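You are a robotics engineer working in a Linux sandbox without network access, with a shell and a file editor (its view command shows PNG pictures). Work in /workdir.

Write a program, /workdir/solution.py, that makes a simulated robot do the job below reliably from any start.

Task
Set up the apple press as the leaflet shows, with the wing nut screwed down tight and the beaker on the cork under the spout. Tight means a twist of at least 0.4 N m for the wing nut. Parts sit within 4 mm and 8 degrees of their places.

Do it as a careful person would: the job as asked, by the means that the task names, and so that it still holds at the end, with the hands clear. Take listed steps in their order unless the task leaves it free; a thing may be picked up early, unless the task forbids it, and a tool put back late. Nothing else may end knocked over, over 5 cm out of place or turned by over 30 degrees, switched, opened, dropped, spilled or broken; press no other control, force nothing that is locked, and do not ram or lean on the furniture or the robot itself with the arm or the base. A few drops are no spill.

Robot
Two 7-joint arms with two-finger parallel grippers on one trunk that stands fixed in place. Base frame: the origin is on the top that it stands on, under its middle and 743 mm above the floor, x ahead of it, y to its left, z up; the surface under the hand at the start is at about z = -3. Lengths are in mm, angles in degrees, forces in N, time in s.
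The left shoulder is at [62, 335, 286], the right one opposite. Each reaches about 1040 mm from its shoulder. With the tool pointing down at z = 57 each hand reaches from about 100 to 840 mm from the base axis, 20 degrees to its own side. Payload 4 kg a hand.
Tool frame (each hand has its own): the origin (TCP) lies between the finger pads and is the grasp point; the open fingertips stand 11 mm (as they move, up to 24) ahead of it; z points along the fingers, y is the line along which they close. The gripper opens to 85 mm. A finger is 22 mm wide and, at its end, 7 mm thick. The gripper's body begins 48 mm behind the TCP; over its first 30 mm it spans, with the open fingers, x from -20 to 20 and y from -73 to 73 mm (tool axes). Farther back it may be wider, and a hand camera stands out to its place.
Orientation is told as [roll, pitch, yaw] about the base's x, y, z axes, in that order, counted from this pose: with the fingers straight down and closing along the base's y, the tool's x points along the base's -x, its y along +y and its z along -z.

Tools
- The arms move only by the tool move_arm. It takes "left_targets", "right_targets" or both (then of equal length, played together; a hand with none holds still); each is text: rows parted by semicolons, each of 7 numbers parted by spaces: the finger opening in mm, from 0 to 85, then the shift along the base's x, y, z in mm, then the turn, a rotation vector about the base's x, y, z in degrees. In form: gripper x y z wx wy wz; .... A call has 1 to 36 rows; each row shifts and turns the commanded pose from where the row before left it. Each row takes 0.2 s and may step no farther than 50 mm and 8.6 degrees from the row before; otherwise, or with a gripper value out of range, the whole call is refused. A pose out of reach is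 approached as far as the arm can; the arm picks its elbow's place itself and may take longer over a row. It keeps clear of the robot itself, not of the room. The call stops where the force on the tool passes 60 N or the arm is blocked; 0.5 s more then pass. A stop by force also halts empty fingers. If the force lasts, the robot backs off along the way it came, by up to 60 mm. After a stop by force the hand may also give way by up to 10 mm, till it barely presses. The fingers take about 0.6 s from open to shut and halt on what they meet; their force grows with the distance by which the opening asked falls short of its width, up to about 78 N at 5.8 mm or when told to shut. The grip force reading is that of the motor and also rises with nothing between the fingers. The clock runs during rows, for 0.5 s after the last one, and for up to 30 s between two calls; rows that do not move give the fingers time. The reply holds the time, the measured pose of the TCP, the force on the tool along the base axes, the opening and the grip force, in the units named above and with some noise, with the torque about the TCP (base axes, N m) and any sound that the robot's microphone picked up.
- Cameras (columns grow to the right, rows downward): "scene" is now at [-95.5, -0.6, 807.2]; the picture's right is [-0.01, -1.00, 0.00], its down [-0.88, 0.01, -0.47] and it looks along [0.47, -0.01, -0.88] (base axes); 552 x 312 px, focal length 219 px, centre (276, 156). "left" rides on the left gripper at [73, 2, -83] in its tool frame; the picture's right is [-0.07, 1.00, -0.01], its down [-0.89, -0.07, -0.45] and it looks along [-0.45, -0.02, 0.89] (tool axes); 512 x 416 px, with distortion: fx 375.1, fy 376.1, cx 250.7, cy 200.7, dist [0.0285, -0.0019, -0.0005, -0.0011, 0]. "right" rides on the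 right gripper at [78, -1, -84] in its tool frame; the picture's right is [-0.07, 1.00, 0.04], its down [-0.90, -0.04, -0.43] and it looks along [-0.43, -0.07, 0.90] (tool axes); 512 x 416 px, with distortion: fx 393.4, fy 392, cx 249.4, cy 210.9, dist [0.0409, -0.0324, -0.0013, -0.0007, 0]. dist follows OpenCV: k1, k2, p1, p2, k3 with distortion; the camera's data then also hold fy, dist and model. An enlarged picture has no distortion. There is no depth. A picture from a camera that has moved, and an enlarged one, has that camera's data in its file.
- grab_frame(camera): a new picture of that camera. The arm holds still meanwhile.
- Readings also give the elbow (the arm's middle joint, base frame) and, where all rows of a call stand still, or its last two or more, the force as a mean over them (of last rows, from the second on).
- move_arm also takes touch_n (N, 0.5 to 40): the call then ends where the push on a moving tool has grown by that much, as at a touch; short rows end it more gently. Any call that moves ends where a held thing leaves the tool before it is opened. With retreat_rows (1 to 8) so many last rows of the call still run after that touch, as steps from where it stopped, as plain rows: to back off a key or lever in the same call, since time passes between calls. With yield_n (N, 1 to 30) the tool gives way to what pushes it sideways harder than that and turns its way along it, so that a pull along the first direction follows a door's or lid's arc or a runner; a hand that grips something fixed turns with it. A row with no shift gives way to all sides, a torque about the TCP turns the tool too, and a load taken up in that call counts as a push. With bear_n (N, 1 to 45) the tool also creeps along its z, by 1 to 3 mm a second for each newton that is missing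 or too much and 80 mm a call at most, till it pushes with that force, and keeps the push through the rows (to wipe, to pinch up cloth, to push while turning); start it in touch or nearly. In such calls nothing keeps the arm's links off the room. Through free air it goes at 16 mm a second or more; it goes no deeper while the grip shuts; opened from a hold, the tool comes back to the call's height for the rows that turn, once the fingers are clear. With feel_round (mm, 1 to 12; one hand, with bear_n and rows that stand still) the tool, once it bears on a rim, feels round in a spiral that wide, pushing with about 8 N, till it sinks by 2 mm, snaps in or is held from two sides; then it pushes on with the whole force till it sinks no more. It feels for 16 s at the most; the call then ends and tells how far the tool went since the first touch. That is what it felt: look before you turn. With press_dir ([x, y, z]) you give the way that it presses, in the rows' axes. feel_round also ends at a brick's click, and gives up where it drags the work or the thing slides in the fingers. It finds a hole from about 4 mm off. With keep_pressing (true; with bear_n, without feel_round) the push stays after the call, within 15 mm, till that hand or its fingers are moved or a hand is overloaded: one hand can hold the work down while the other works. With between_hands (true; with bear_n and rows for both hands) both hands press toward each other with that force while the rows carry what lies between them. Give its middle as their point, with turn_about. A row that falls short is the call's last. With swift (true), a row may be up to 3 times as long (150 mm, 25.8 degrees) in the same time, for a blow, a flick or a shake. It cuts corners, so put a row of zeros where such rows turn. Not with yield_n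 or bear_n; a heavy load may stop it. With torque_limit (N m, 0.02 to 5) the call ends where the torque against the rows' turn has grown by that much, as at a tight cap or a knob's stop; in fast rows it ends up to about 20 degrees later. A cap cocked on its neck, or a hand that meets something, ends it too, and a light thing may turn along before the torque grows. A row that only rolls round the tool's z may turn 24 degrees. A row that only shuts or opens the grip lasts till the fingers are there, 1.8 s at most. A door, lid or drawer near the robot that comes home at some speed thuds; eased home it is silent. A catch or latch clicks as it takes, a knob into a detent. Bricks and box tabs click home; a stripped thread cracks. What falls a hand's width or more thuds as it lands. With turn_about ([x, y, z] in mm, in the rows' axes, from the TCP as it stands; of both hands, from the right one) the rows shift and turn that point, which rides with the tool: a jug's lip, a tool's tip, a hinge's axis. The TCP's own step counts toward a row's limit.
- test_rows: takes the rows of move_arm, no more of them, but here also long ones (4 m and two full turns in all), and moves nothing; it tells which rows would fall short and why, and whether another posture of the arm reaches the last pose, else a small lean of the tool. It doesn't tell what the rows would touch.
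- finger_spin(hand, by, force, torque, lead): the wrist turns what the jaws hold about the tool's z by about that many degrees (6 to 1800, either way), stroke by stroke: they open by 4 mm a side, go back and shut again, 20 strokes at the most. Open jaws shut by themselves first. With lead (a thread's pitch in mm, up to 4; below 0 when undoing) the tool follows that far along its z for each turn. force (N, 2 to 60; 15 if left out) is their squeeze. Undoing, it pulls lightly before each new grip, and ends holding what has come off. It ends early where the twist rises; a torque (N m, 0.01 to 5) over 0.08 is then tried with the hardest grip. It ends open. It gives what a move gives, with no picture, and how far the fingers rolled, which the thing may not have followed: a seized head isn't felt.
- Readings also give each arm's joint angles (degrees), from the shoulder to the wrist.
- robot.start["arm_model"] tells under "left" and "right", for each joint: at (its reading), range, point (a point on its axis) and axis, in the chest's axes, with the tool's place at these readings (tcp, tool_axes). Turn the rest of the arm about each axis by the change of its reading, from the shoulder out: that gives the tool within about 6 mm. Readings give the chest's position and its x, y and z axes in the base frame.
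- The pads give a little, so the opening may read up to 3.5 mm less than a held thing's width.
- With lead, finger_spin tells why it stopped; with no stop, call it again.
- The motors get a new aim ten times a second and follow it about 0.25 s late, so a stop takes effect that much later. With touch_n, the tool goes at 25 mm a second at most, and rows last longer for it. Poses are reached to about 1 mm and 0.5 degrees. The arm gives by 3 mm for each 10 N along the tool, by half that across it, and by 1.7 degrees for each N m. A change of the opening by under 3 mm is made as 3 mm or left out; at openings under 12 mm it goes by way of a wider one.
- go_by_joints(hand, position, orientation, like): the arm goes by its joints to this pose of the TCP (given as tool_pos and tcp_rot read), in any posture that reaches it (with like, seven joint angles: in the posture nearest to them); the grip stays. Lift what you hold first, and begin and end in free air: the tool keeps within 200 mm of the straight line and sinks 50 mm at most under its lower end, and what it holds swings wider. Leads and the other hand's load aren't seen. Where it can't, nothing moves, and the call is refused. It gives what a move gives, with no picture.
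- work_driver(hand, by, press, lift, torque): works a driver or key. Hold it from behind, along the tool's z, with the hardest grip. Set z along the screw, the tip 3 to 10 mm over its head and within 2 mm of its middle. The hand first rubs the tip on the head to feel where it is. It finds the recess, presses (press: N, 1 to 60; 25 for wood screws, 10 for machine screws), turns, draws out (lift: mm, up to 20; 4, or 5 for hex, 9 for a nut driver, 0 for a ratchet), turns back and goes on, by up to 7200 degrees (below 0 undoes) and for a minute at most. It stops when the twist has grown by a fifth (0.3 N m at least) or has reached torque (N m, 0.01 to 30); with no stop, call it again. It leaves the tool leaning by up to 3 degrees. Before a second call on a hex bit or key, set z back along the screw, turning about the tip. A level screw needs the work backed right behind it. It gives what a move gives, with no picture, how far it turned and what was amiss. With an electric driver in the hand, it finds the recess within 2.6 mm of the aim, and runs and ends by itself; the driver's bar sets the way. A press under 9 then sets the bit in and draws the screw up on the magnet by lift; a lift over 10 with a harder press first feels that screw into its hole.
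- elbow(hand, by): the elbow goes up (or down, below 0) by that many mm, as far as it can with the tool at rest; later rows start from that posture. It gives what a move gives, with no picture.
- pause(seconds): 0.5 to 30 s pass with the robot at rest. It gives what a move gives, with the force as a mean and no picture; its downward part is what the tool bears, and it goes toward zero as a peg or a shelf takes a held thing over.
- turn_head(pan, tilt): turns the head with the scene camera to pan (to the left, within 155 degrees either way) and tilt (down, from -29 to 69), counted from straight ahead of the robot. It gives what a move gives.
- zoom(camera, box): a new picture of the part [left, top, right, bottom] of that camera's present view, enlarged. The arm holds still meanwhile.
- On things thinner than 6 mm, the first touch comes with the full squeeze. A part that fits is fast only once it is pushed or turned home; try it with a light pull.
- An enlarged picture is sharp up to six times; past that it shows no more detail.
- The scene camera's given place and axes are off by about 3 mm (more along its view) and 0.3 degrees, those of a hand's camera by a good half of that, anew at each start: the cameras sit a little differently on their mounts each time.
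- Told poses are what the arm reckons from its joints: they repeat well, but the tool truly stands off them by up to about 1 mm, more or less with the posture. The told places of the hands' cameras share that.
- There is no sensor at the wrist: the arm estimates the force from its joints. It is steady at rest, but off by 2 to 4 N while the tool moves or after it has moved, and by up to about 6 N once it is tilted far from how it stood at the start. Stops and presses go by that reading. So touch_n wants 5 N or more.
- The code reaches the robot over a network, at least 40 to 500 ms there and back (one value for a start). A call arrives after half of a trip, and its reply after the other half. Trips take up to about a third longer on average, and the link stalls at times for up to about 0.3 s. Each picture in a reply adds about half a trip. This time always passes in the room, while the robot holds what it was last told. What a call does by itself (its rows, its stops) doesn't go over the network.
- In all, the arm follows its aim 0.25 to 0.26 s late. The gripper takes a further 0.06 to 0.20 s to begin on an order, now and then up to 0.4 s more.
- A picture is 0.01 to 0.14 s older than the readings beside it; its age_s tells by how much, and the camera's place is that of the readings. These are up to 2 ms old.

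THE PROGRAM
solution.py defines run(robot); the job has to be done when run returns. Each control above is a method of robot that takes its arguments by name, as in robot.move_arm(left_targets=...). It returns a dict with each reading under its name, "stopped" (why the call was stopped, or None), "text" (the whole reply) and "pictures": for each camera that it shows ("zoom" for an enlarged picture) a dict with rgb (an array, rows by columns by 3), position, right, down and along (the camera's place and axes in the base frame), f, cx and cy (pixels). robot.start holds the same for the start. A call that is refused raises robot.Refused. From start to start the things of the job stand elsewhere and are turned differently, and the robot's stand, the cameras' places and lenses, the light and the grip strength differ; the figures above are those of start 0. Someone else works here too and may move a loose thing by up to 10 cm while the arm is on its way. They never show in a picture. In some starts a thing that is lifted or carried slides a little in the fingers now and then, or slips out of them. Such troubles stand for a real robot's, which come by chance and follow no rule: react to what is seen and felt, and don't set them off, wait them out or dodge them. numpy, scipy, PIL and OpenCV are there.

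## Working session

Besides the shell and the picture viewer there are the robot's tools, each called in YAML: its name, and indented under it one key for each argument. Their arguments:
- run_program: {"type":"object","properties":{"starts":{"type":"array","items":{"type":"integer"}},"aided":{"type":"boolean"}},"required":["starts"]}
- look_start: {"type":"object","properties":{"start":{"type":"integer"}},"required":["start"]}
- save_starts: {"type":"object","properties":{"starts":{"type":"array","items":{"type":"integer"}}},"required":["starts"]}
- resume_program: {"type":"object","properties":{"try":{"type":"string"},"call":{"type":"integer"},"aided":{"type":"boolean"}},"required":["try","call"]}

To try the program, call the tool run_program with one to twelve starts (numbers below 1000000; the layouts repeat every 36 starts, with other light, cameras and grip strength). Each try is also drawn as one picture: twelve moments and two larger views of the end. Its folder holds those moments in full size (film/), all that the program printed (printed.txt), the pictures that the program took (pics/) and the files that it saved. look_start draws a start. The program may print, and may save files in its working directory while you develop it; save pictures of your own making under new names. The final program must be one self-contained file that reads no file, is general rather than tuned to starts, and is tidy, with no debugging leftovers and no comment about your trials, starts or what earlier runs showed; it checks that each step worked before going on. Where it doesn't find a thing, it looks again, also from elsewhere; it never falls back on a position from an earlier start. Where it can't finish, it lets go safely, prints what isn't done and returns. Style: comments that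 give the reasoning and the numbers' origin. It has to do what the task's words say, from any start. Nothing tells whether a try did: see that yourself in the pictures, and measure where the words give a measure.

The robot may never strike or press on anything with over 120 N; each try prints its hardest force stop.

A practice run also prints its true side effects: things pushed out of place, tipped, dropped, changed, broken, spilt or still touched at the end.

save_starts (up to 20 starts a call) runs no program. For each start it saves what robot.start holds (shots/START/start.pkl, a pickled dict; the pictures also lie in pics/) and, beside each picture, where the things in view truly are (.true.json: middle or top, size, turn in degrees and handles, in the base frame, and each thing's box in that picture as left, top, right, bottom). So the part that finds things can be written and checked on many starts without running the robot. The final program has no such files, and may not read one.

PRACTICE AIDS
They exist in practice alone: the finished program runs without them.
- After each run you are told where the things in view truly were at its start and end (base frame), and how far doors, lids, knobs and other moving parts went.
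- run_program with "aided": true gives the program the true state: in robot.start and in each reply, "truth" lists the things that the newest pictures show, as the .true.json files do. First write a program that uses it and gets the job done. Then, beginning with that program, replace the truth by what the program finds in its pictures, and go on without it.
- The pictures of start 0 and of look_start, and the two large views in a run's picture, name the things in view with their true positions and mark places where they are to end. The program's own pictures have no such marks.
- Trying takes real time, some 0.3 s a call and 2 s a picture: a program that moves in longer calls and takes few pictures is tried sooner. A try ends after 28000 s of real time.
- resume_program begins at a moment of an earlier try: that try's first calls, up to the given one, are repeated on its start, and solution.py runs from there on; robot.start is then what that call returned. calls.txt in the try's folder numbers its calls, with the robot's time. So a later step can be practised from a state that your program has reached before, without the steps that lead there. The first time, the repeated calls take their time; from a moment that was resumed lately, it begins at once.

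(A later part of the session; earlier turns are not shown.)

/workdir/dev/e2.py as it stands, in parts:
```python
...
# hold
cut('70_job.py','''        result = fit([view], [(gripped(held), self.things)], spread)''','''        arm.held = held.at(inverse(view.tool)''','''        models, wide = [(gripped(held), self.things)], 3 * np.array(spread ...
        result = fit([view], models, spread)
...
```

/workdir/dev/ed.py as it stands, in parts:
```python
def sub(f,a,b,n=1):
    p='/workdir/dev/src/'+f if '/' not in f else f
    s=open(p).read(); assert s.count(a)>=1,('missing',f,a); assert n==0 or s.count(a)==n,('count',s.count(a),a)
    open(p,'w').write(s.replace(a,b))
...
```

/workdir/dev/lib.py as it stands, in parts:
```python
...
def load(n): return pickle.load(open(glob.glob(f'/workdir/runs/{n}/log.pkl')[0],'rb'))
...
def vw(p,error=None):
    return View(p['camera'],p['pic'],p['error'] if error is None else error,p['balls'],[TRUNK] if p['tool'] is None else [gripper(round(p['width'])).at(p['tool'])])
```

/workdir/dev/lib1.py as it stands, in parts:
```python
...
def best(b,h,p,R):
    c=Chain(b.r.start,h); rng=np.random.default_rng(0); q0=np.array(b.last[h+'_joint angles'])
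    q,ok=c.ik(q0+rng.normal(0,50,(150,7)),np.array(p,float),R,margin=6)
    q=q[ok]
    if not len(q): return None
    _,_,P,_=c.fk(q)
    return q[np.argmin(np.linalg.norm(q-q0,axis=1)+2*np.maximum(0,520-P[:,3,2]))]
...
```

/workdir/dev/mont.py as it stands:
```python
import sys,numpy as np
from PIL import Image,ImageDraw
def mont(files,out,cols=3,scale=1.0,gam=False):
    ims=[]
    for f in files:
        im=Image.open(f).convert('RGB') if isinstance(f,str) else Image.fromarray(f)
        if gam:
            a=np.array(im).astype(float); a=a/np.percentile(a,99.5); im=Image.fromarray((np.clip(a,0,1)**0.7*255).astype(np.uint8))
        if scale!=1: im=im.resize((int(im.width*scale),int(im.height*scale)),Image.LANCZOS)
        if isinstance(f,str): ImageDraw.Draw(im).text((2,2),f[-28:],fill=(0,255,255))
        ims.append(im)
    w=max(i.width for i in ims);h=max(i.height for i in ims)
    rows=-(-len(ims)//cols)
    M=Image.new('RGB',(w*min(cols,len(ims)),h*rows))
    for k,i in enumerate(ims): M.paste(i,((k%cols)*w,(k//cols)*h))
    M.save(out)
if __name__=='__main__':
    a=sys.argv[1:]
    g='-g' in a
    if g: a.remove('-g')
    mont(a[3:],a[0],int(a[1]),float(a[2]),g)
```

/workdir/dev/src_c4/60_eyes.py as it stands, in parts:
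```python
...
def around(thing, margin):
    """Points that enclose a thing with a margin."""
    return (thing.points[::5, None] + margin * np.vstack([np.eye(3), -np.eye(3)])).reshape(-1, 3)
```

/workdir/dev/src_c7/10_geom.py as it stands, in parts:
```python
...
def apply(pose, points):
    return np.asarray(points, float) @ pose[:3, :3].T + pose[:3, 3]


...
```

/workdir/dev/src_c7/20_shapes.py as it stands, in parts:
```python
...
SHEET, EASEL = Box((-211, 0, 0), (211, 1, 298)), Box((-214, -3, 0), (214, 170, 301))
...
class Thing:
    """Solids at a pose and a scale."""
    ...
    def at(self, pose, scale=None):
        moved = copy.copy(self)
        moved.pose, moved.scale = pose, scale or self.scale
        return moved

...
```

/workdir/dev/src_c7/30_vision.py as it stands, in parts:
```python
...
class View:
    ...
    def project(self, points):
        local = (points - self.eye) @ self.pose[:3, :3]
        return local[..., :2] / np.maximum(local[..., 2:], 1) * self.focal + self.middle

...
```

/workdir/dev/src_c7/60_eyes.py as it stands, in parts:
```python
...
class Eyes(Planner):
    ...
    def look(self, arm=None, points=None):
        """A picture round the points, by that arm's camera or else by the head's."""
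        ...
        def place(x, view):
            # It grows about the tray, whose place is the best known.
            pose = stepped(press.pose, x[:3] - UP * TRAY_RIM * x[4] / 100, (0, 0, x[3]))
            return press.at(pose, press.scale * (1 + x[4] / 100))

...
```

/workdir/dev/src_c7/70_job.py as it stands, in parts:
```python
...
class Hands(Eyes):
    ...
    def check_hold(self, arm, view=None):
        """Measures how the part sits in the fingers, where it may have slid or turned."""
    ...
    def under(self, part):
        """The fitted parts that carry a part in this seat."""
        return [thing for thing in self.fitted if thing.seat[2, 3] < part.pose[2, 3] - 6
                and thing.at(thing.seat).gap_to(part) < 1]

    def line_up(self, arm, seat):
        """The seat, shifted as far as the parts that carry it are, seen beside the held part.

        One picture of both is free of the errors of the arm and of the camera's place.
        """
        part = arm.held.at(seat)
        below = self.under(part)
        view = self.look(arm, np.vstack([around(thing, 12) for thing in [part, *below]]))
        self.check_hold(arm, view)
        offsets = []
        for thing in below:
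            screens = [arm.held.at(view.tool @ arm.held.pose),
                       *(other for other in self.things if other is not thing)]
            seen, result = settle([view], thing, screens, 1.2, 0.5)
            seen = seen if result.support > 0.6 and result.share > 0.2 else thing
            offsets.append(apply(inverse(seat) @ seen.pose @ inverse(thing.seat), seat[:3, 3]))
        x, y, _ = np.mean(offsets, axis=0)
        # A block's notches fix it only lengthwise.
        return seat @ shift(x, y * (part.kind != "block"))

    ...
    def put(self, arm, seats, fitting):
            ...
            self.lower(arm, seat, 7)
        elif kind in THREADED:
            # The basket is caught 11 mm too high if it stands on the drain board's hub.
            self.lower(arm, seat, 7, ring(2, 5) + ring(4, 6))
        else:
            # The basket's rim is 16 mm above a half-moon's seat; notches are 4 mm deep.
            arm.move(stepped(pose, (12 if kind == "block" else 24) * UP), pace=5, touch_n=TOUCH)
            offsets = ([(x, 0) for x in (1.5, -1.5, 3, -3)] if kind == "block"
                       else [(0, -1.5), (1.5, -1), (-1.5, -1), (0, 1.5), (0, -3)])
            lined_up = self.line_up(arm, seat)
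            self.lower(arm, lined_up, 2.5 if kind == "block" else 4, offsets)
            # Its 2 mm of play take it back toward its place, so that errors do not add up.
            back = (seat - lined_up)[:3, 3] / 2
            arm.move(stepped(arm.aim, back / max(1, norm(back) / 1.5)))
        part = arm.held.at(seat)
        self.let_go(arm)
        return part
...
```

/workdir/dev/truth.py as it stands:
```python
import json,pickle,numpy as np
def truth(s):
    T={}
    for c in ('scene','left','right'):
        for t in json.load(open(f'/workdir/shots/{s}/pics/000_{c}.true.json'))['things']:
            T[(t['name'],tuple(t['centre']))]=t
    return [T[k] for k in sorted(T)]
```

```bash
cd /workdir/dev; python3 - <<'E'
from ed import *
sub('70_job.py','''        """The seat, shifted as far as the parts that carry it are, seen beside the held part.

        One picture of both is free of the errors of the arm and of the camera's place.
        """
        part = arm.held.at(seat)
        below = self.under(part)
        view = self.look(arm, np.vstack([around(thing, 12) for thing in [part, *below]]))
        self.check_hold(arm, view)
        offsets = []
        for thing in below:''','''        """The seat, shifted as far as the parts that bound it are, seen beside the held part.

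        One picture of both is free of the errors of the arm and of the camera's place.
        """
        part = arm.held.at(seat)
        bounds = self.under(part)
        bounds += [thing for thing in self.fitted if thing.kind == part.kind == "half-moon"]
        view = self.look(arm, np.vstack([around(thing, 12) for thing in [part, *bounds]]))
        self.check_hold(arm, view)
        offsets = []
        for thing in bounds:''')
sub('70_job.py','''[(0, -1.5), (1.5, -1), (-1.5, -1), (0, 1.5), (0, -3)])''','''[(0, -1.5), (0, 1.5), (0, 3), (1.5, -1), (-1.5, -1), (0, -3)])''')
E
cat src/10_geom.py | head -60; cat src/60_eyes.py
```

```text
import collections
import contextlib
import copy
import functools
import itertools
import operator

import cv2
import numpy as np
from scipy import ndimage, signal
from scipy.sparse.csgraph import dijkstra
from scipy.spatial.distance import cdist
from scipy.spatial.transform import Rotation

# --------------------------------------------------------------------------------------
# Geometry. Lengths are in mm, angles in degrees; a pose is a 4 x 4 matrix.
# --------------------------------------------------------------------------------------

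UP = np.array([0.0, 0.0, 1.0])
SCORE = operator.itemgetter(0)   # sorts tuples that begin with one


def shift(x=0.0, y=0.0, z=0.0):
    pose = np.eye(4)
    pose[:3, 3] = x, y, z
    return pose


def turn(x=0.0, y=0.0, z=0.0):
    """The pose that turns by this rotation vector."""
    pose = np.eye(4)
    pose[:3, :3] = cv2.Rodrigues(np.radians([x, y, z]))[0]
    return pose


def inverse(pose):
    return np.linalg.inv(pose)


def apply(pose, points):
    return np.asarray(points, float) @ pose[:3, :3].T + pose[:3, 3]


def norm(vectors):
    return np.sqrt(np.sum(np.square(vectors), axis=-1))


def wrap(angle, period=360):
    return (angle + period / 2) % period - period / 2


def yaw_of(pose):
    return np.degrees(np.arctan2(pose[1, 0], pose[0, 0]))


def tilt_of(pose):
    return np.degrees(np.arccos(np.clip(pose[2, 2], -1, 1)))


def step_between(a, b):


# --------------------------------------------------------------------------------------
# Looking: where the press, the parts and the room's fixtures are.
# --------------------------------------------------------------------------------------

KIT = {"drain board": 1, "basket": 1, "half-moon": 2, "block": 4, "pressure plate": 1,
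       "wing nut": 1, "beaker": 1}
PLAIN = 0.4   # a find of less merit may as well be the wood's grain or a shadow


class Eyes(Planner):
    def __init__(self, robot):
        readings = dict(robot.start)
        super().__init__([Arm(robot, readings, side) for side in ("left", "right")])
        self.robot = robot
        self.head, self.head_error = View("scene", readings["pictures"]["scene"]), np.zeros(3)
        self.gone = []   # parts, at the places where they then were not

    def look(self, arm=None, points=None):
        """A picture round the points, by that arm's camera or else by the head's."""
        lens = copy.copy(arm.lens if arm else self.head)
        if arm:
            lens.pose = arm.pose @ arm.mount
        box = np.r_[0, 0, lens.size]
        if points is not None:
            pixels = lens.project(points)
            low = np.clip(pixels.min(axis=0), 0, lens.size - 40)
            box = np.r_[low, np.clip(pixels.max(axis=0), low + 40, lens.size)]
        picture = self.robot.zoom(camera=lens.camera, box=box.tolist())["pictures"]["zoom"]
        if not arm:
            balls = np.vstack([self.posts, *(each.body for each in self.arms)])
            return View("scene", picture, self.head_error, balls, [TRUNK])
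        balls = np.vstack([self.posts, *(each.body[:LINKS] for each in self.arms)])
        view = View(arm.side, picture, arm.pose[:3, :3] @ arm.camera_error, balls)
        # The arm settles a little after a reply, so the picture tells best where the tool was.
        view.tool, view.width = View(arm.side, picture).pose @ inverse(arm.mount), arm.width
        other = self.other(arm)
        view.hands = [gripper(round(arm.width)).at(view.tool), other.hand(other.pose, other.width)]
        return view

    def calibrate(self, arm):
        """The open fingers give the camera's distance from them, the nearly shut ones its aim."""
        views = []
        for opening in (30, MAX_OPENING):
            arm.grip(opening)
            box = Box((-15, -opening / 2 - 13, -30), (15, opening / 2 + 13, fingertip(opening) + 5))
            views.append(self.look(arm, apply(arm.pose, box.corners)))
            views[-1].hands = []
        error, result = fit_pads(views)
        if result.support > 0.6:
            arm.camera_error += error

    def face(self, arm, target, distance, slants, bearings):
        """Brings a hand's camera to look at the target, from one of these directions."""
        lines, screens = [], [TRUNK, self.press] if target[2] < 50 else []
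        for slant, bearing in itertools.product(slants, bearings):
            # The target comes 6 degrees above the picture's middle, clear of the fingers.
            eye = (shift(*target) @ turn(z=bearing) @ turn(y=slant) @ shift(z=distance)
                   @ DOWN @ turn(z=-90) @ turn(x=-6))
            sight = target[None], eye[:3, 3]
            if not any([balls_hide(self.posts, *sight), *(each.hides(*sight) for each in screens)]):
                lines.append([eye @ inverse(arm.mount)] * 2)
        line = self.cheapest(arm, None, lines, self.courses(arm, lines), lambda index: 1, 0.01)
        return bool(line) and self.try_approach(line)

    def handiest(self, target):
        """The arms, first the one that has the target at an easy distance and room to move."""
        return sorted(self.arms, key=lambda arm: (self.cramped(arm),
                                                  abs(norm(target - arm.chain.foot) - 480)))

    def survey(self):
        """The bench in four enlarged pictures by the head's camera, which overlap."""
        points = bench_map(self.press, 20, 80)
        rows, columns = np.array(points.shape[:2]) // 2 + 3
        return [self.look(None, points[::a][:rows, ::b][:, :columns].reshape(-1, 3))
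                for a, b in itertools.product((1, -1), repeat=2)]

    def get_bearings(self):
        """Finds the press, with it the bench, and then what stands and lies on the bench."""
        for arm in (None, *self.arms):
            wide = self.look(arm)
            tray = find_tray(wide)
            if tray is not None:
                close = self.look(arm, tray + Box((-160, -160, -80), (160, 160, 80)).corners)
                self.press, result = fit_press(close, wide, tray)
                if result.support > 0.45:
                    break
        else:
            for arm in self.arms:   # upward is the one way that is surely free
                arm.move(stepped(arm.aim, 30 * UP, (0, 0, self.random.uniform(-20, 20))))
            raise Trouble("the press was not found")
        self.leaflet, views = find_leaflet(wide, self.press), self.survey()
        self.measure_press()
        if not arm:
            # Where the head's camera sees the press now tells how far that camera is off.
            self.head_error[:2] = -fit([close], [(upright(self.press), ())], (5, 5, 1e-3, 1)).x[:2]
            for view in views:
                view.pose[:3, 3] = self.head.eye + self.head_error
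        self.find_leaflet(wide)
        self.note(views, KIT, PLAIN, [])

    def views_round(self, target, points, distance, slants):
        """Pictures of the points by the hands, from three sides if there is room."""
        views, bearings = [], np.arange(0, 360, 15)
        unlike = np.full(len(bearings), 180)
        # Failing that, two will do: from sides less far apart, and then from farther away.
        wishes = (3, 85, distance, slants), (2, 40, distance, slants), (2, 25, 450, (45, 60))
        for (count, least, *stand), arm in itertools.product(wishes, self.handiest(target)):
            while len(views) < count and self.face(arm, target, *stand, bearings[unlike > least]):
                views.append(self.look(arm, points))
                x, y, _ = views[-1].eye - target
                unlike = np.minimum(unlike, np.abs(wrap(bearings - np.degrees(np.arctan2(y, x)))))
        return views

    def measure_press(self):
        """Views from three sides give the press's size and height, which one view confounds."""
        press, target = self.press, apply(self.press.frame, (15, 0, 110))
        views = self.views_round(target, around(press, 12), 340, [28])

        def place(x, view):
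            # It grows about the tray, whose place is the best known.
            pose = stepped(press.pose, x[:3] - UP * TRAY_RIM * x[4] / 100, (0, 0, x[3]))
            return press.at(pose, press.scale * (1 + x[4] / 100))

        result = fit(views, [(place, ())], (8, 8, 8, 2, 3), (5, 5, 6, 1, 1.5))
        result = fit(views, [(place, ())], (8, 8, 8, 2, 3), (1.5, 1.5, 2, 0.5, 0.7), result.x)
        if len(views) < 2 or result.support < 0.5:
            raise Trouble("the press could not be measured")
        self.press = press = place(result.x, None)
        # If it stands nearer to the cameras than they made out, it is as much smaller.
        first, second = self.handiest(target)
        higher = self.feel_cork(first) or self.feel_cork(second) or 0
        self.press = press.at(stepped(press.pose, higher * UP),
                              press.scale * (1 - higher / (views[0].eye[2] - self.table)))

    def touch(self, line, depth):
        """Follows a line of touching() down, to `depth` under its spot at the most."""
        arm, (hover, near, *_) = line.arm, line.poses
        arm.grip(AJAR)
        arm.way_out = [hover]
        if arm.move(near, pace=5, touch_n=TOUCH):
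            raise Trouble("the fingers met something on their way down")
        arm.move(stepped(near, -(12 + depth) * UP), pace=1.5, touch_n=TOUCH)
        return arm.pose[2, 3] - near[2, 3] + 12

    def feel_cork(self, arm):
        """How much higher the fingertips meet the cork than expected, if they can get there."""
        line = self.touching(arm, apply(self.press.frame, (CORK_X + 18, 0, CORK_TOP)), [0])
        if not (line and self.try_approach(line)):
            return None
        higher = self.touch(line, 10)
        arm.back_out()
        if abs(higher) > 8:
            raise Trouble("the cork is not where it was seen")
        return higher

    def find_leaflet(self, view):
        """Where the arms hide it from the head, a hand looks along the back of the bench."""
        self.leaflet = find_leaflet(view, self.press) or find_leaflet(self.look(), self.press)
        for x, distance in ((350, 600), (250, 700), (-300, 600), (450, 520)):
            target = apply(self.press.pose, (x, 230, 90))
            for arm in self.handiest(target):
                if not self.leaflet and self.face(arm, target, distance, (35, 50),
                                                  yaw_of(self.press.pose) - np.arange(45, 136, 15)):
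                    self.leaflet = find_leaflet(self.look(arm), self.press)
                    break

    def missing(self):
        """The kinds of which not all parts are accounted for."""
        known = [part.kind for part in self.loose + self.fitted]
        return [kind for kind, count in KIT.items() if known.count(kind) < count]

    def last_seen(self, kinds):
        return [part.centre for part in self.gone if part.kind in kinds]

    def examine(self, kind, target, reach, seats=()):
        """Looks from several sides for a part within reach of the target."""
        plane = grid((-reach, reach + 1), (-reach, reach + 1), 4).reshape(-1, 3)
        heights = np.arange(self.table - 2, target[2] + 50, 4)
        centres = plane[norm(plane) <= reach, None] + [[*target[:2], z] for z in heights]
        # The leaflet's place is only known to 15 mm, so it is not to rule out a part at its foot.
        things = [thing.at(thing.pose @ shift(y=18), 0.92 * thing.scale)
                  if thing is self.leaflet else thing for thing in self.things]
        # A part's middle is in the open, and not much higher than what it lies on or against.
        clear = np.min([centres[..., 2] - self.table,
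                        *(thing.distance(centres) for thing in things)], axis=0)
        centres = centres[(clear > 6) & (clear < 45) & (heights > target[2] - reach)]
        points = target + Box((-1, -1, -0.3), (1, 1, 0.7)).corners * (reach + 45)
        views = self.views_round(target + 20 * UP, points, 250 + reach, (25, 40))
        if len(centres) and len(views) > 1:
            # Over its seat, it may have got caught on the spindle.
            guesses = [stepped(seat, z * UP) for seat in seats for z in range(0, 33, 8)]
            scrutiny = Scrutiny(views, Thing(kind, np.eye(4), self.press.scale), self.press, things)
            sure, part = scrutiny.recognise(centres, guesses)
            if sure > 0.35:
                self.loose.append(at_rest(part, self.table))

    def note(self, views, kinds, least, examined):
        """Adds the missing parts that the views show. One that was lost may lie on any face."""
        samples = [Thing(kind, np.eye(4), self.press.scale)
                   for kind in self.missing() if kind in kinds]
        samples = [sample.at(face) for sample in samples
                   for face in faces(sample)[:None if self.last_seen([sample.kind]) else 1]]
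        for merit, part in find_parts(views, self.press, samples, self.things, least):
            if part.kind not in self.missing():
                continue
            if part.kind not in FACES or (merit > PLAIN and not self.last_seen([part.kind])):
                self.loose.append(part)
            elif all(norm(part.foot - place) > 15 for place in examined):
                examined.append(part.foot)
                self.examine(part.kind, part.foot, 28)

    def close_looks(self, last, seats):
        """In which round to examine which place: on or against other things, a lost part shows
        only on a close look. It may be at its seat, under where it was last, or on the base."""
        board = apply(self.press.frame, (35, 0, CORK_TOP))
        return {1: (np.mean(seats, axis=0)[:3, 3], 80, seats),
                3: (np.r_[last[:2], self.table], 120), 5: (board, 150)}

    def search(self, kinds, rounds, seats=()):
        """Looks for missing parts with the head, and with a hand where least has been seen."""
        points = bench_map(self.press, 40, 60).reshape(-1, 3) + 10 * UP
        free = np.min([thing.distance(points) for thing in self.things], axis=0) > 15
        last, examined = self.last_seen(kinds)[-1:], []
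        chance = free * sum(np.exp(-(norm((points - place)[:, :2]) / reach) ** 2) / reach
                            for place, reach in zip([self.press.centre, *last], (400, 130)))
        close_looks = self.close_looks(last[0], seats) if last and seats else {}
        for k in range(rounds):
            if k in close_looks and kinds[0] in self.missing():
                self.examine(kinds[0], *close_looks[k])
            if not set(kinds) & set(self.missing()):
                return
            views = [] if k % 3 else self.survey()
            if views and last:   # a falling part may have pushed the leaflet aside
                self.leaflet = find_leaflet(self.look(), self.press) or self.leaflet
            if k:
                near = cdist(points, points) < 110
                best = np.argmax(chance * (near @ chance))
                for arm in self.handiest(points[best]):
                    if self.face(arm, points[best], 420, (12, 30), range(0, 360, 30)):
                        views.append(self.look(arm))
                        break
                chance[near[best]] *= 0.4
            for view in views:
                chance[view.sees(points, self.things)] *= 0.3 if view.camera != "scene" else 0.7
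            # A doubtful find is worth a closer look once nothing better turns up.
            self.note(views, kinds, max(PLAIN - 0.1 * len(last) - 0.03 * k, 0.18), examined)
```

```bash
cd /workdir/dev; cat lib.py | head -40; cat > t27.py <<'E'
from lib import *
import glob
ims=[]
for d in sorted(glob.glob('/workdir/runs/03[48]_*')):
    r=d.split('/')[-1]; L=load(r)
    st=[s for s in L['state'].values() if s['leaflet']]
    if not st: continue
    k,P,s=st[0]['leaflet']; T=Thing('leaflet',P,s,[SHEET])
    u,v=np.meshgrid(np.linspace(-215,215,300),np.linspace(300,-2,212))
    pts=apply(T.frame,np.stack([u,0*u,v],-1).reshape(-1,3)); best=None
    for p in L['pics'][:14]:
        V=vw(p); px=V.project(pts); im=p['pic']['rgb']; h,w=im.shape[:2]
        ok=((px>0)&(px<[w,h])).all(1).mean(); res=np.ptp(px,axis=0).min()
        sc=ok**3*min(res,300)
        if best is None or sc>best[0]: best=(sc,cv2.remap(np.asarray(im,np.uint8),*px.reshape(212,300,2).astype(np.float32).transpose(2,0,1),cv2.INTER_LINEAR))
    ims.append((best[0],best[1]))
ims=[i for s,i in sorted(ims,key=lambda x:-x[0])[:12]]
mont(ims,'v.png',4)
E
python3 t27.py
```

```text
import glob,pickle,os,sys,time
for _f in sorted(glob.glob('/workdir/dev/src/[0-9]*.py')): exec(compile(open(_f).read(),_f,'exec'))
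from mont import mont
from truth import truth
np.set_printoptions(suppress=True,precision=2,linewidth=170)
def canvas(v,k=1):
    a=v.rgb.astype(float); im=(255*np.clip(a/np.percentile(a,99.7),0,1)**.75).astype(np.uint8)
    return cv2.resize(im,None,fx=k,fy=k,interpolation=cv2.INTER_CUBIC) if k!=1 else im.copy()
def draw(im,v,t,col=(0,255,255),screens=()):
    k=im.shape[1]/v.size[0]; P=apply(t.frame,t.edges(v.eye)[:,:3]); P=P[v.sees(P,screens)]
    for u in ((v.project(P)+.5)*k).astype(int): im[u[1]:u[1]+1+(k>1.2),u[0]:u[0]+1+(k>1.2)]=col
    return im
def shot(s): return pickle.load(open(f'/workdir/shots/{s}/start.pkl','rb'))
def allballs(st,r=None):
    r=r or st; B=[MAST]
    for h in ('left','right'):
        c=Chain(st,h); B+=[c.balls(r[h+'_joint angles'])[0],column(c.foot,c.points[0],50)]
    return np.vstack(B)
SHOTS=sorted(map(int,os.listdir('/workdir/shots')))
exec(open('/workdir/dev/aid.py').read())
def toolof(r,c):
    T=shift(*r[c+'_tool_pos']); T[:3,:3]=Rotation.from_euler('xyz',r[c+'_tcp_rot'],degrees=True).as_matrix(); return T@DOWN
def load(n): return pickle.load(open(glob.glob(f'/workdir/runs/{n}/log.pkl')[0],'rb'))
def mk(t): return t and Thing(*t)
def vw(p,error=None):
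    return View(p['camera'],p['pic'],p['error'] if error is None else error,p['balls'],[TRUNK] if p['tool'] is None else [gripper(round(p['width'])).at(p['tool'])])
```

View /workdir/dev/v.png

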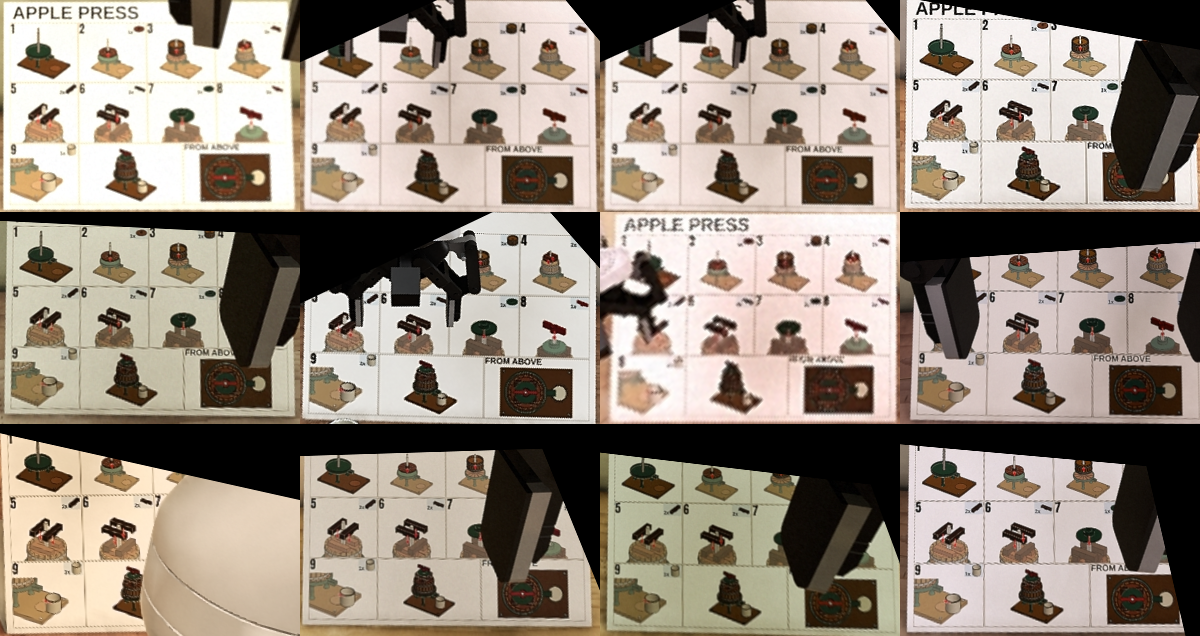

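```bash
cd /workdir/dev; sed -n '60,$p' src/10_geom.py; sed -n '1,8p;96,$p' src/20_shapes.py
```

```text
def step_between(a, b):
    """The shift and the rotation vector, in base axes, that lead from pose a to pose b."""
    spin = Rotation.from_matrix(b[:3, :3] @ a[:3, :3].T).as_rotvec(degrees=True)
    return b[:3, 3] - a[:3, 3], spin


def stepped(pose, move, spin=(0, 0, 0)):
    """The pose shifted, and turned about its own origin, in base axes."""
    out = turn(*spin) @ pose
    out[:3, 3] = pose[:3, 3] + move
    return out


def between(a, b, share):
    move, spin = step_between(a, b)
    return stepped(a, move * share, spin * share)


def slab(start, ray, low, high):
    """The stretch of t over which start + t * ray lies between low and high."""
    ray = np.where(np.abs(ray) < 1e-9, 1e-9, ray)
    a, b = (low - start) / ray, (high - start) / ray
    return np.minimum(a, b), np.maximum(a, b)


def line_samples(a, b):
    """Points along an edge with its direction; the rounded corners are left out."""
    a, b = np.array(a, float), np.array(b, float)
    length = norm(b - a)
    count = int(np.clip(length // 3, 1, 30))
    along = (np.arange(count) + 1.0) / (count + 1)
    return np.c_[a + along[:, None] * (b - a), np.tile((b - a) / length, (count, 1))]


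class Box:
    """A solid between two corners."""

    def __init__(self, low, high):
        self.low, self.high = np.minimum(low, high) * 1.0, np.maximum(low, high) * 1.0
        self.corners = np.array(list(itertools.product(*zip(self.low, self.high))))
        self.rims = np.vstack([line_samples(a, b)
                               for a, b in itertools.combinations(self.corners, 2)
                               if np.count_nonzero(a != b) == 1])

    def edges(self, eye):
        return self.rims

    def distance(self, points):
        out = np.maximum(self.low - points, points - self.high)
        return norm(np.maximum(out, 0)) + np.minimum(out.max(axis=-1), 0)

    def hides(self, points, eye):
        enter, leave = slab(points, eye - points, self.low + GRAZE, self.high - GRAZE)
        return np.maximum(enter.max(axis=1), 0) < np.minimum(leave.min(axis=1), 1)


class Notched(Box):
    """A bar that stands on feet (from x to x); the notches between count for its looks alone."""

    def __init__(self, low, high, depth, feet):
        super().__init__(low, high)
        (left, front, _), (right, back, top) = low, high
        self.pieces = [Box((left, front, depth), high),
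                       *(Box((a, front, 0), (b, back, top)) for a, b in feet)]
        profile = [corner for a, b in feet for corner in ((a, depth), (a, 0), (b, 0), (b, depth))]
        profile[0], profile[-1] = (left, top), (right, top)
        near, far = (np.insert(profile, 1, y, axis=1) for y in (front, back))
        ends = np.vstack([np.roll(near, 1, axis=0), np.roll(far, 1, axis=0), far])
        self.rims = np.vstack(list(map(line_samples, np.vstack([near, far, near]), ends)))

    def hides(self, points, eye):
        return np.any([piece.hides(points, eye) for piece in self.pieces], axis=0)


class Tube:
    """An upright disc or ring; with y_from, only the part beyond that y.

    `rings` (radius, z) are the circles that show on it, where these are not just its edges.
    """

    def __init__(self, inner, outer, bottom, top, centre=(0, 0), y_from=-1e6, rings=()):
        self.inner, self.outer, self.bottom, self.top = inner, outer, bottom, top
        self.centre, self.y_from = np.array([*centre, 0.0]), y_from
        rims = []
        for radius, z in rings or itertools.product((inner, outer), (bottom, top)):
            if radius:
                a = np.linspace(0, 2 * np.pi, int(np.clip(2 * radius, 28, 90)), endpoint=False)
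                ring = np.c_[radius * np.cos(a), radius * np.sin(a), 0 * a + z,
                             -np.sin(a), np.cos(a), 0 * a]
                rims.append(ring[ring[:, 1] > y_from])
        if y_from > -outer:
            rims += [line_samples((side * inner, y_from, z), (side * outer, y_from, z))
                     for side in (-1, 1) for z in (bottom, top)]
        self.rims = np.vstack(rims) + np.r_[self.centre, 0, 0, 0]

    def edges(self, eye):
        """The rims, and the two upright lines where the wall turns away from the eye."""
        to_eye = (eye - self.centre)[:2]
        half = np.arccos(min(1.0, self.outer / norm(to_eye)))
        out = [self.rims]
        for a in np.arctan2(to_eye[1], to_eye[0]) + np.array([-half, half]):
            x, y = self.centre[:2] + self.outer * np.array([np.cos(a), np.sin(a)])
            if half > 0.5 and y > self.y_from:
                out.append(line_samples((x, y, self.bottom), (x, y, self.top)))
        return np.vstack(out)

    def distance(self, points):
        radius, z = norm((points - self.centre)[..., :2]), points[..., 2]
        side = np.maximum(radius - self.outer, self.y_from - points[..., 1])
        if self.inner:
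            side = np.maximum(side, self.inner - radius)
        up = np.maximum(self.bottom - z, z - self.top)
        return (np.hypot(np.maximum(side, 0), np.maximum(up, 0))
                + np.minimum(np.maximum(side, up), 0))

    def hides(self, points, eye):
        start, ray = points - self.centre, eye - points
        a = np.sum(ray[:, :2] ** 2, axis=1) + 1e-9
        b = np.sum(ray[:, :2] * start[:, :2], axis=1)
        c = np.sum(start[:, :2] ** 2, axis=1)

        def within(radius):
            root = np.sqrt(np.maximum(b * b - a * (c - radius ** 2), 0))
            return (-b - root) / a, (-b + root) / a

        spans = np.array([slab(start[:, 2], ray[:, 2], self.bottom + GRAZE, self.top - GRAZE),
                          slab(start[:, 1], ray[:, 1], self.y_from + GRAZE, 1e6),
                          within(self.outer - GRAZE)])
        enter = np.maximum(spans[:, 0].max(axis=0), 0)
        leave = np.minimum(spans[:, 1].min(axis=0), 1)
        bore = within(self.inner and self.inner + GRAZE)
        return (enter < leave) & ((enter < bore[0]) | (leave > bore[1]))


GRAZE = 0.05   # a line of sight may graze a solid this deep, so that no edge hides itself


# --------------------------------------------------------------------------------------
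# The kit and the hand as solids. The kit's sizes were measured in enlarged pictures from
# several sides, at scale 1; the whole kit may be some percent larger or smaller. Each
# part's origin is on its underside. The press's origin is on the table under the spindle,
# with x along the spout; a half-moon's origin is the middle of its circle.
# --------------------------------------------------------------------------------------

    def at(self, pose, scale=None):
        moved = copy.copy(self)
        moved.pose, moved.scale = pose, scale or self.scale
        return moved

    def distance(self, points):
        local = apply(inverse(self.frame), points)
        return self.scale * np.min([solid.distance(local) for solid in self.solids], axis=0)

    def gap_to(self, other, far=30.0):
        """The free gap to another thing, below 0 where they overlap and `far` at the most."""
        gap = far
        if norm(self.centre - other.centre) < self.radius + other.radius + far:
            for a, b in ((self, other), (other, self)):
                points = a.points
                near = points[norm(points - b.centre) < b.radius + far]
                gap = min(gap, b.distance(near).min(initial=far))
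        return gap

    def hides(self, points, eye):
        hidden = np.zeros(len(points), bool)
        near = balls_hide(np.r_[self.centre, self.radius + 2][None], points, eye)
        if near.any():
            back = inverse(self.frame)
            local, eye = apply(back, points[near]), apply(back, eye)
            hidden[near] = np.any([solid.hides(local, eye) for solid in self.solids], axis=0)
        return hidden

    def edges(self, eye):
        """Edge points and directions, in the thing's own frame, that face this eye."""
        eye = apply(inverse(self.frame), eye)
        edges = np.vstack([solid.edges(eye) for solid in self.solids])
        return edges[~np.any([solid.hides(edges[:, :3], eye) for solid in self.solids], axis=0)]


def faces(part):
    """The poses in which a part rests over the origin, the upright one first."""
    turns = [turn(x, y) for x, y in [(0, 0), *FACES.get(part.kind, ())]]
    return [shift(*-part.at(pose).foot) @ pose for pose in turns]


def twins(kind, pose, free=False):
    """The poses in which a part looks the same, or all turns if its turn is free."""
    pitch = 20 if free or kind in ROUND else 360 if kind == "half-moon" else 180
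    return [pose @ turn(z=yaw) for yaw in range(0, 360, pitch)]


def nearest_twin(part, pose):
    """Of the poses in which the part looks as it does now, the least turned from this one."""
    if part.kind in ROUND:
        return part.pose @ turn(z=yaw_of(inverse(part.pose) @ pose))
    return min(twins(part.kind, part.pose), key=lambda twin: norm(step_between(pose, twin)[1]))


def apart(a, b):
    """How far the edges of two things of a kind are from one another."""
    return cdist(a.points[::7], b.points).min(axis=1).max()


def around(thing, margin):
    """Points that enclose a thing with a margin."""
    return (thing.points[::5, None] + margin * np.vstack([np.eye(3), -np.eye(3)])).reshape(-1, 3)


def balls_hide(balls, points, eye):
    """Which points lie behind any of the balls (rows of x, y, z, radius)."""
    rays, centres = points - eye, balls[:, :3] - eye
    square = np.sum(rays ** 2, axis=1)[:, None]
    dots = rays @ centres.T
    t = np.clip(dots / square, 0, 1)
    miss = np.sum(centres ** 2, axis=1) - 2 * t * dots + t * t * square
    return (miss < balls[:, 3] ** 2).any(axis=1)


def fingertip(opening):
    """How far the tips stand ahead of the TCP: each finger swings on a link of 57 mm."""
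    return np.sqrt(57.15 ** 2 - (opening / 2 - 5) ** 2) - 32.4


PAD_HALF, PAD_LENGTH, PAD_THICK, PAD_RUBBER = 11, 37.5, 6.65, 1.55


@functools.lru_cache(maxsize=None)
def gripper(opening, camera=None):
    """The gripper in its tool frame, as the other hand's camera shows it from two sides."""
    y, tip = opening / 2, fingertip(opening)
    solids = [Box((-20, -73, -100), (20, 73, -48)), Tube(0, 39, -170, -100),
              Box((-55, -18, -126), (-31, 18, -84))]                    # plug housing
    for side in (-1, 1):
        solids += [Box((-PAD_HALF, side * y, tip - PAD_LENGTH),
                       (PAD_HALF, side * (y + PAD_THICK), tip)),
                   Box((-7.5, side * (y + 6), tip - 40), (7.5, side * (y + 12.5), tip - 5)),
                   Box((-14, side * y, tip - 56), (14, side * (y + 31), tip - 38)),
                   Box((-18, side * y, -60), (18, side * min(73, y + 46), tip - 53))]
    if camera:
        x, y, z = camera
        solids += [Box((x - 16, y - 18, z - 34), (x + 26, y + 18, z + 8)),
                   Box((35, -12, -134), (x, 12, z - 16)),               # its bracket
                   Box((35, -50, -170), (80, 50, -138))]                # the wrist's housing
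    return Thing("hand", np.eye(4), solids=solids)
```

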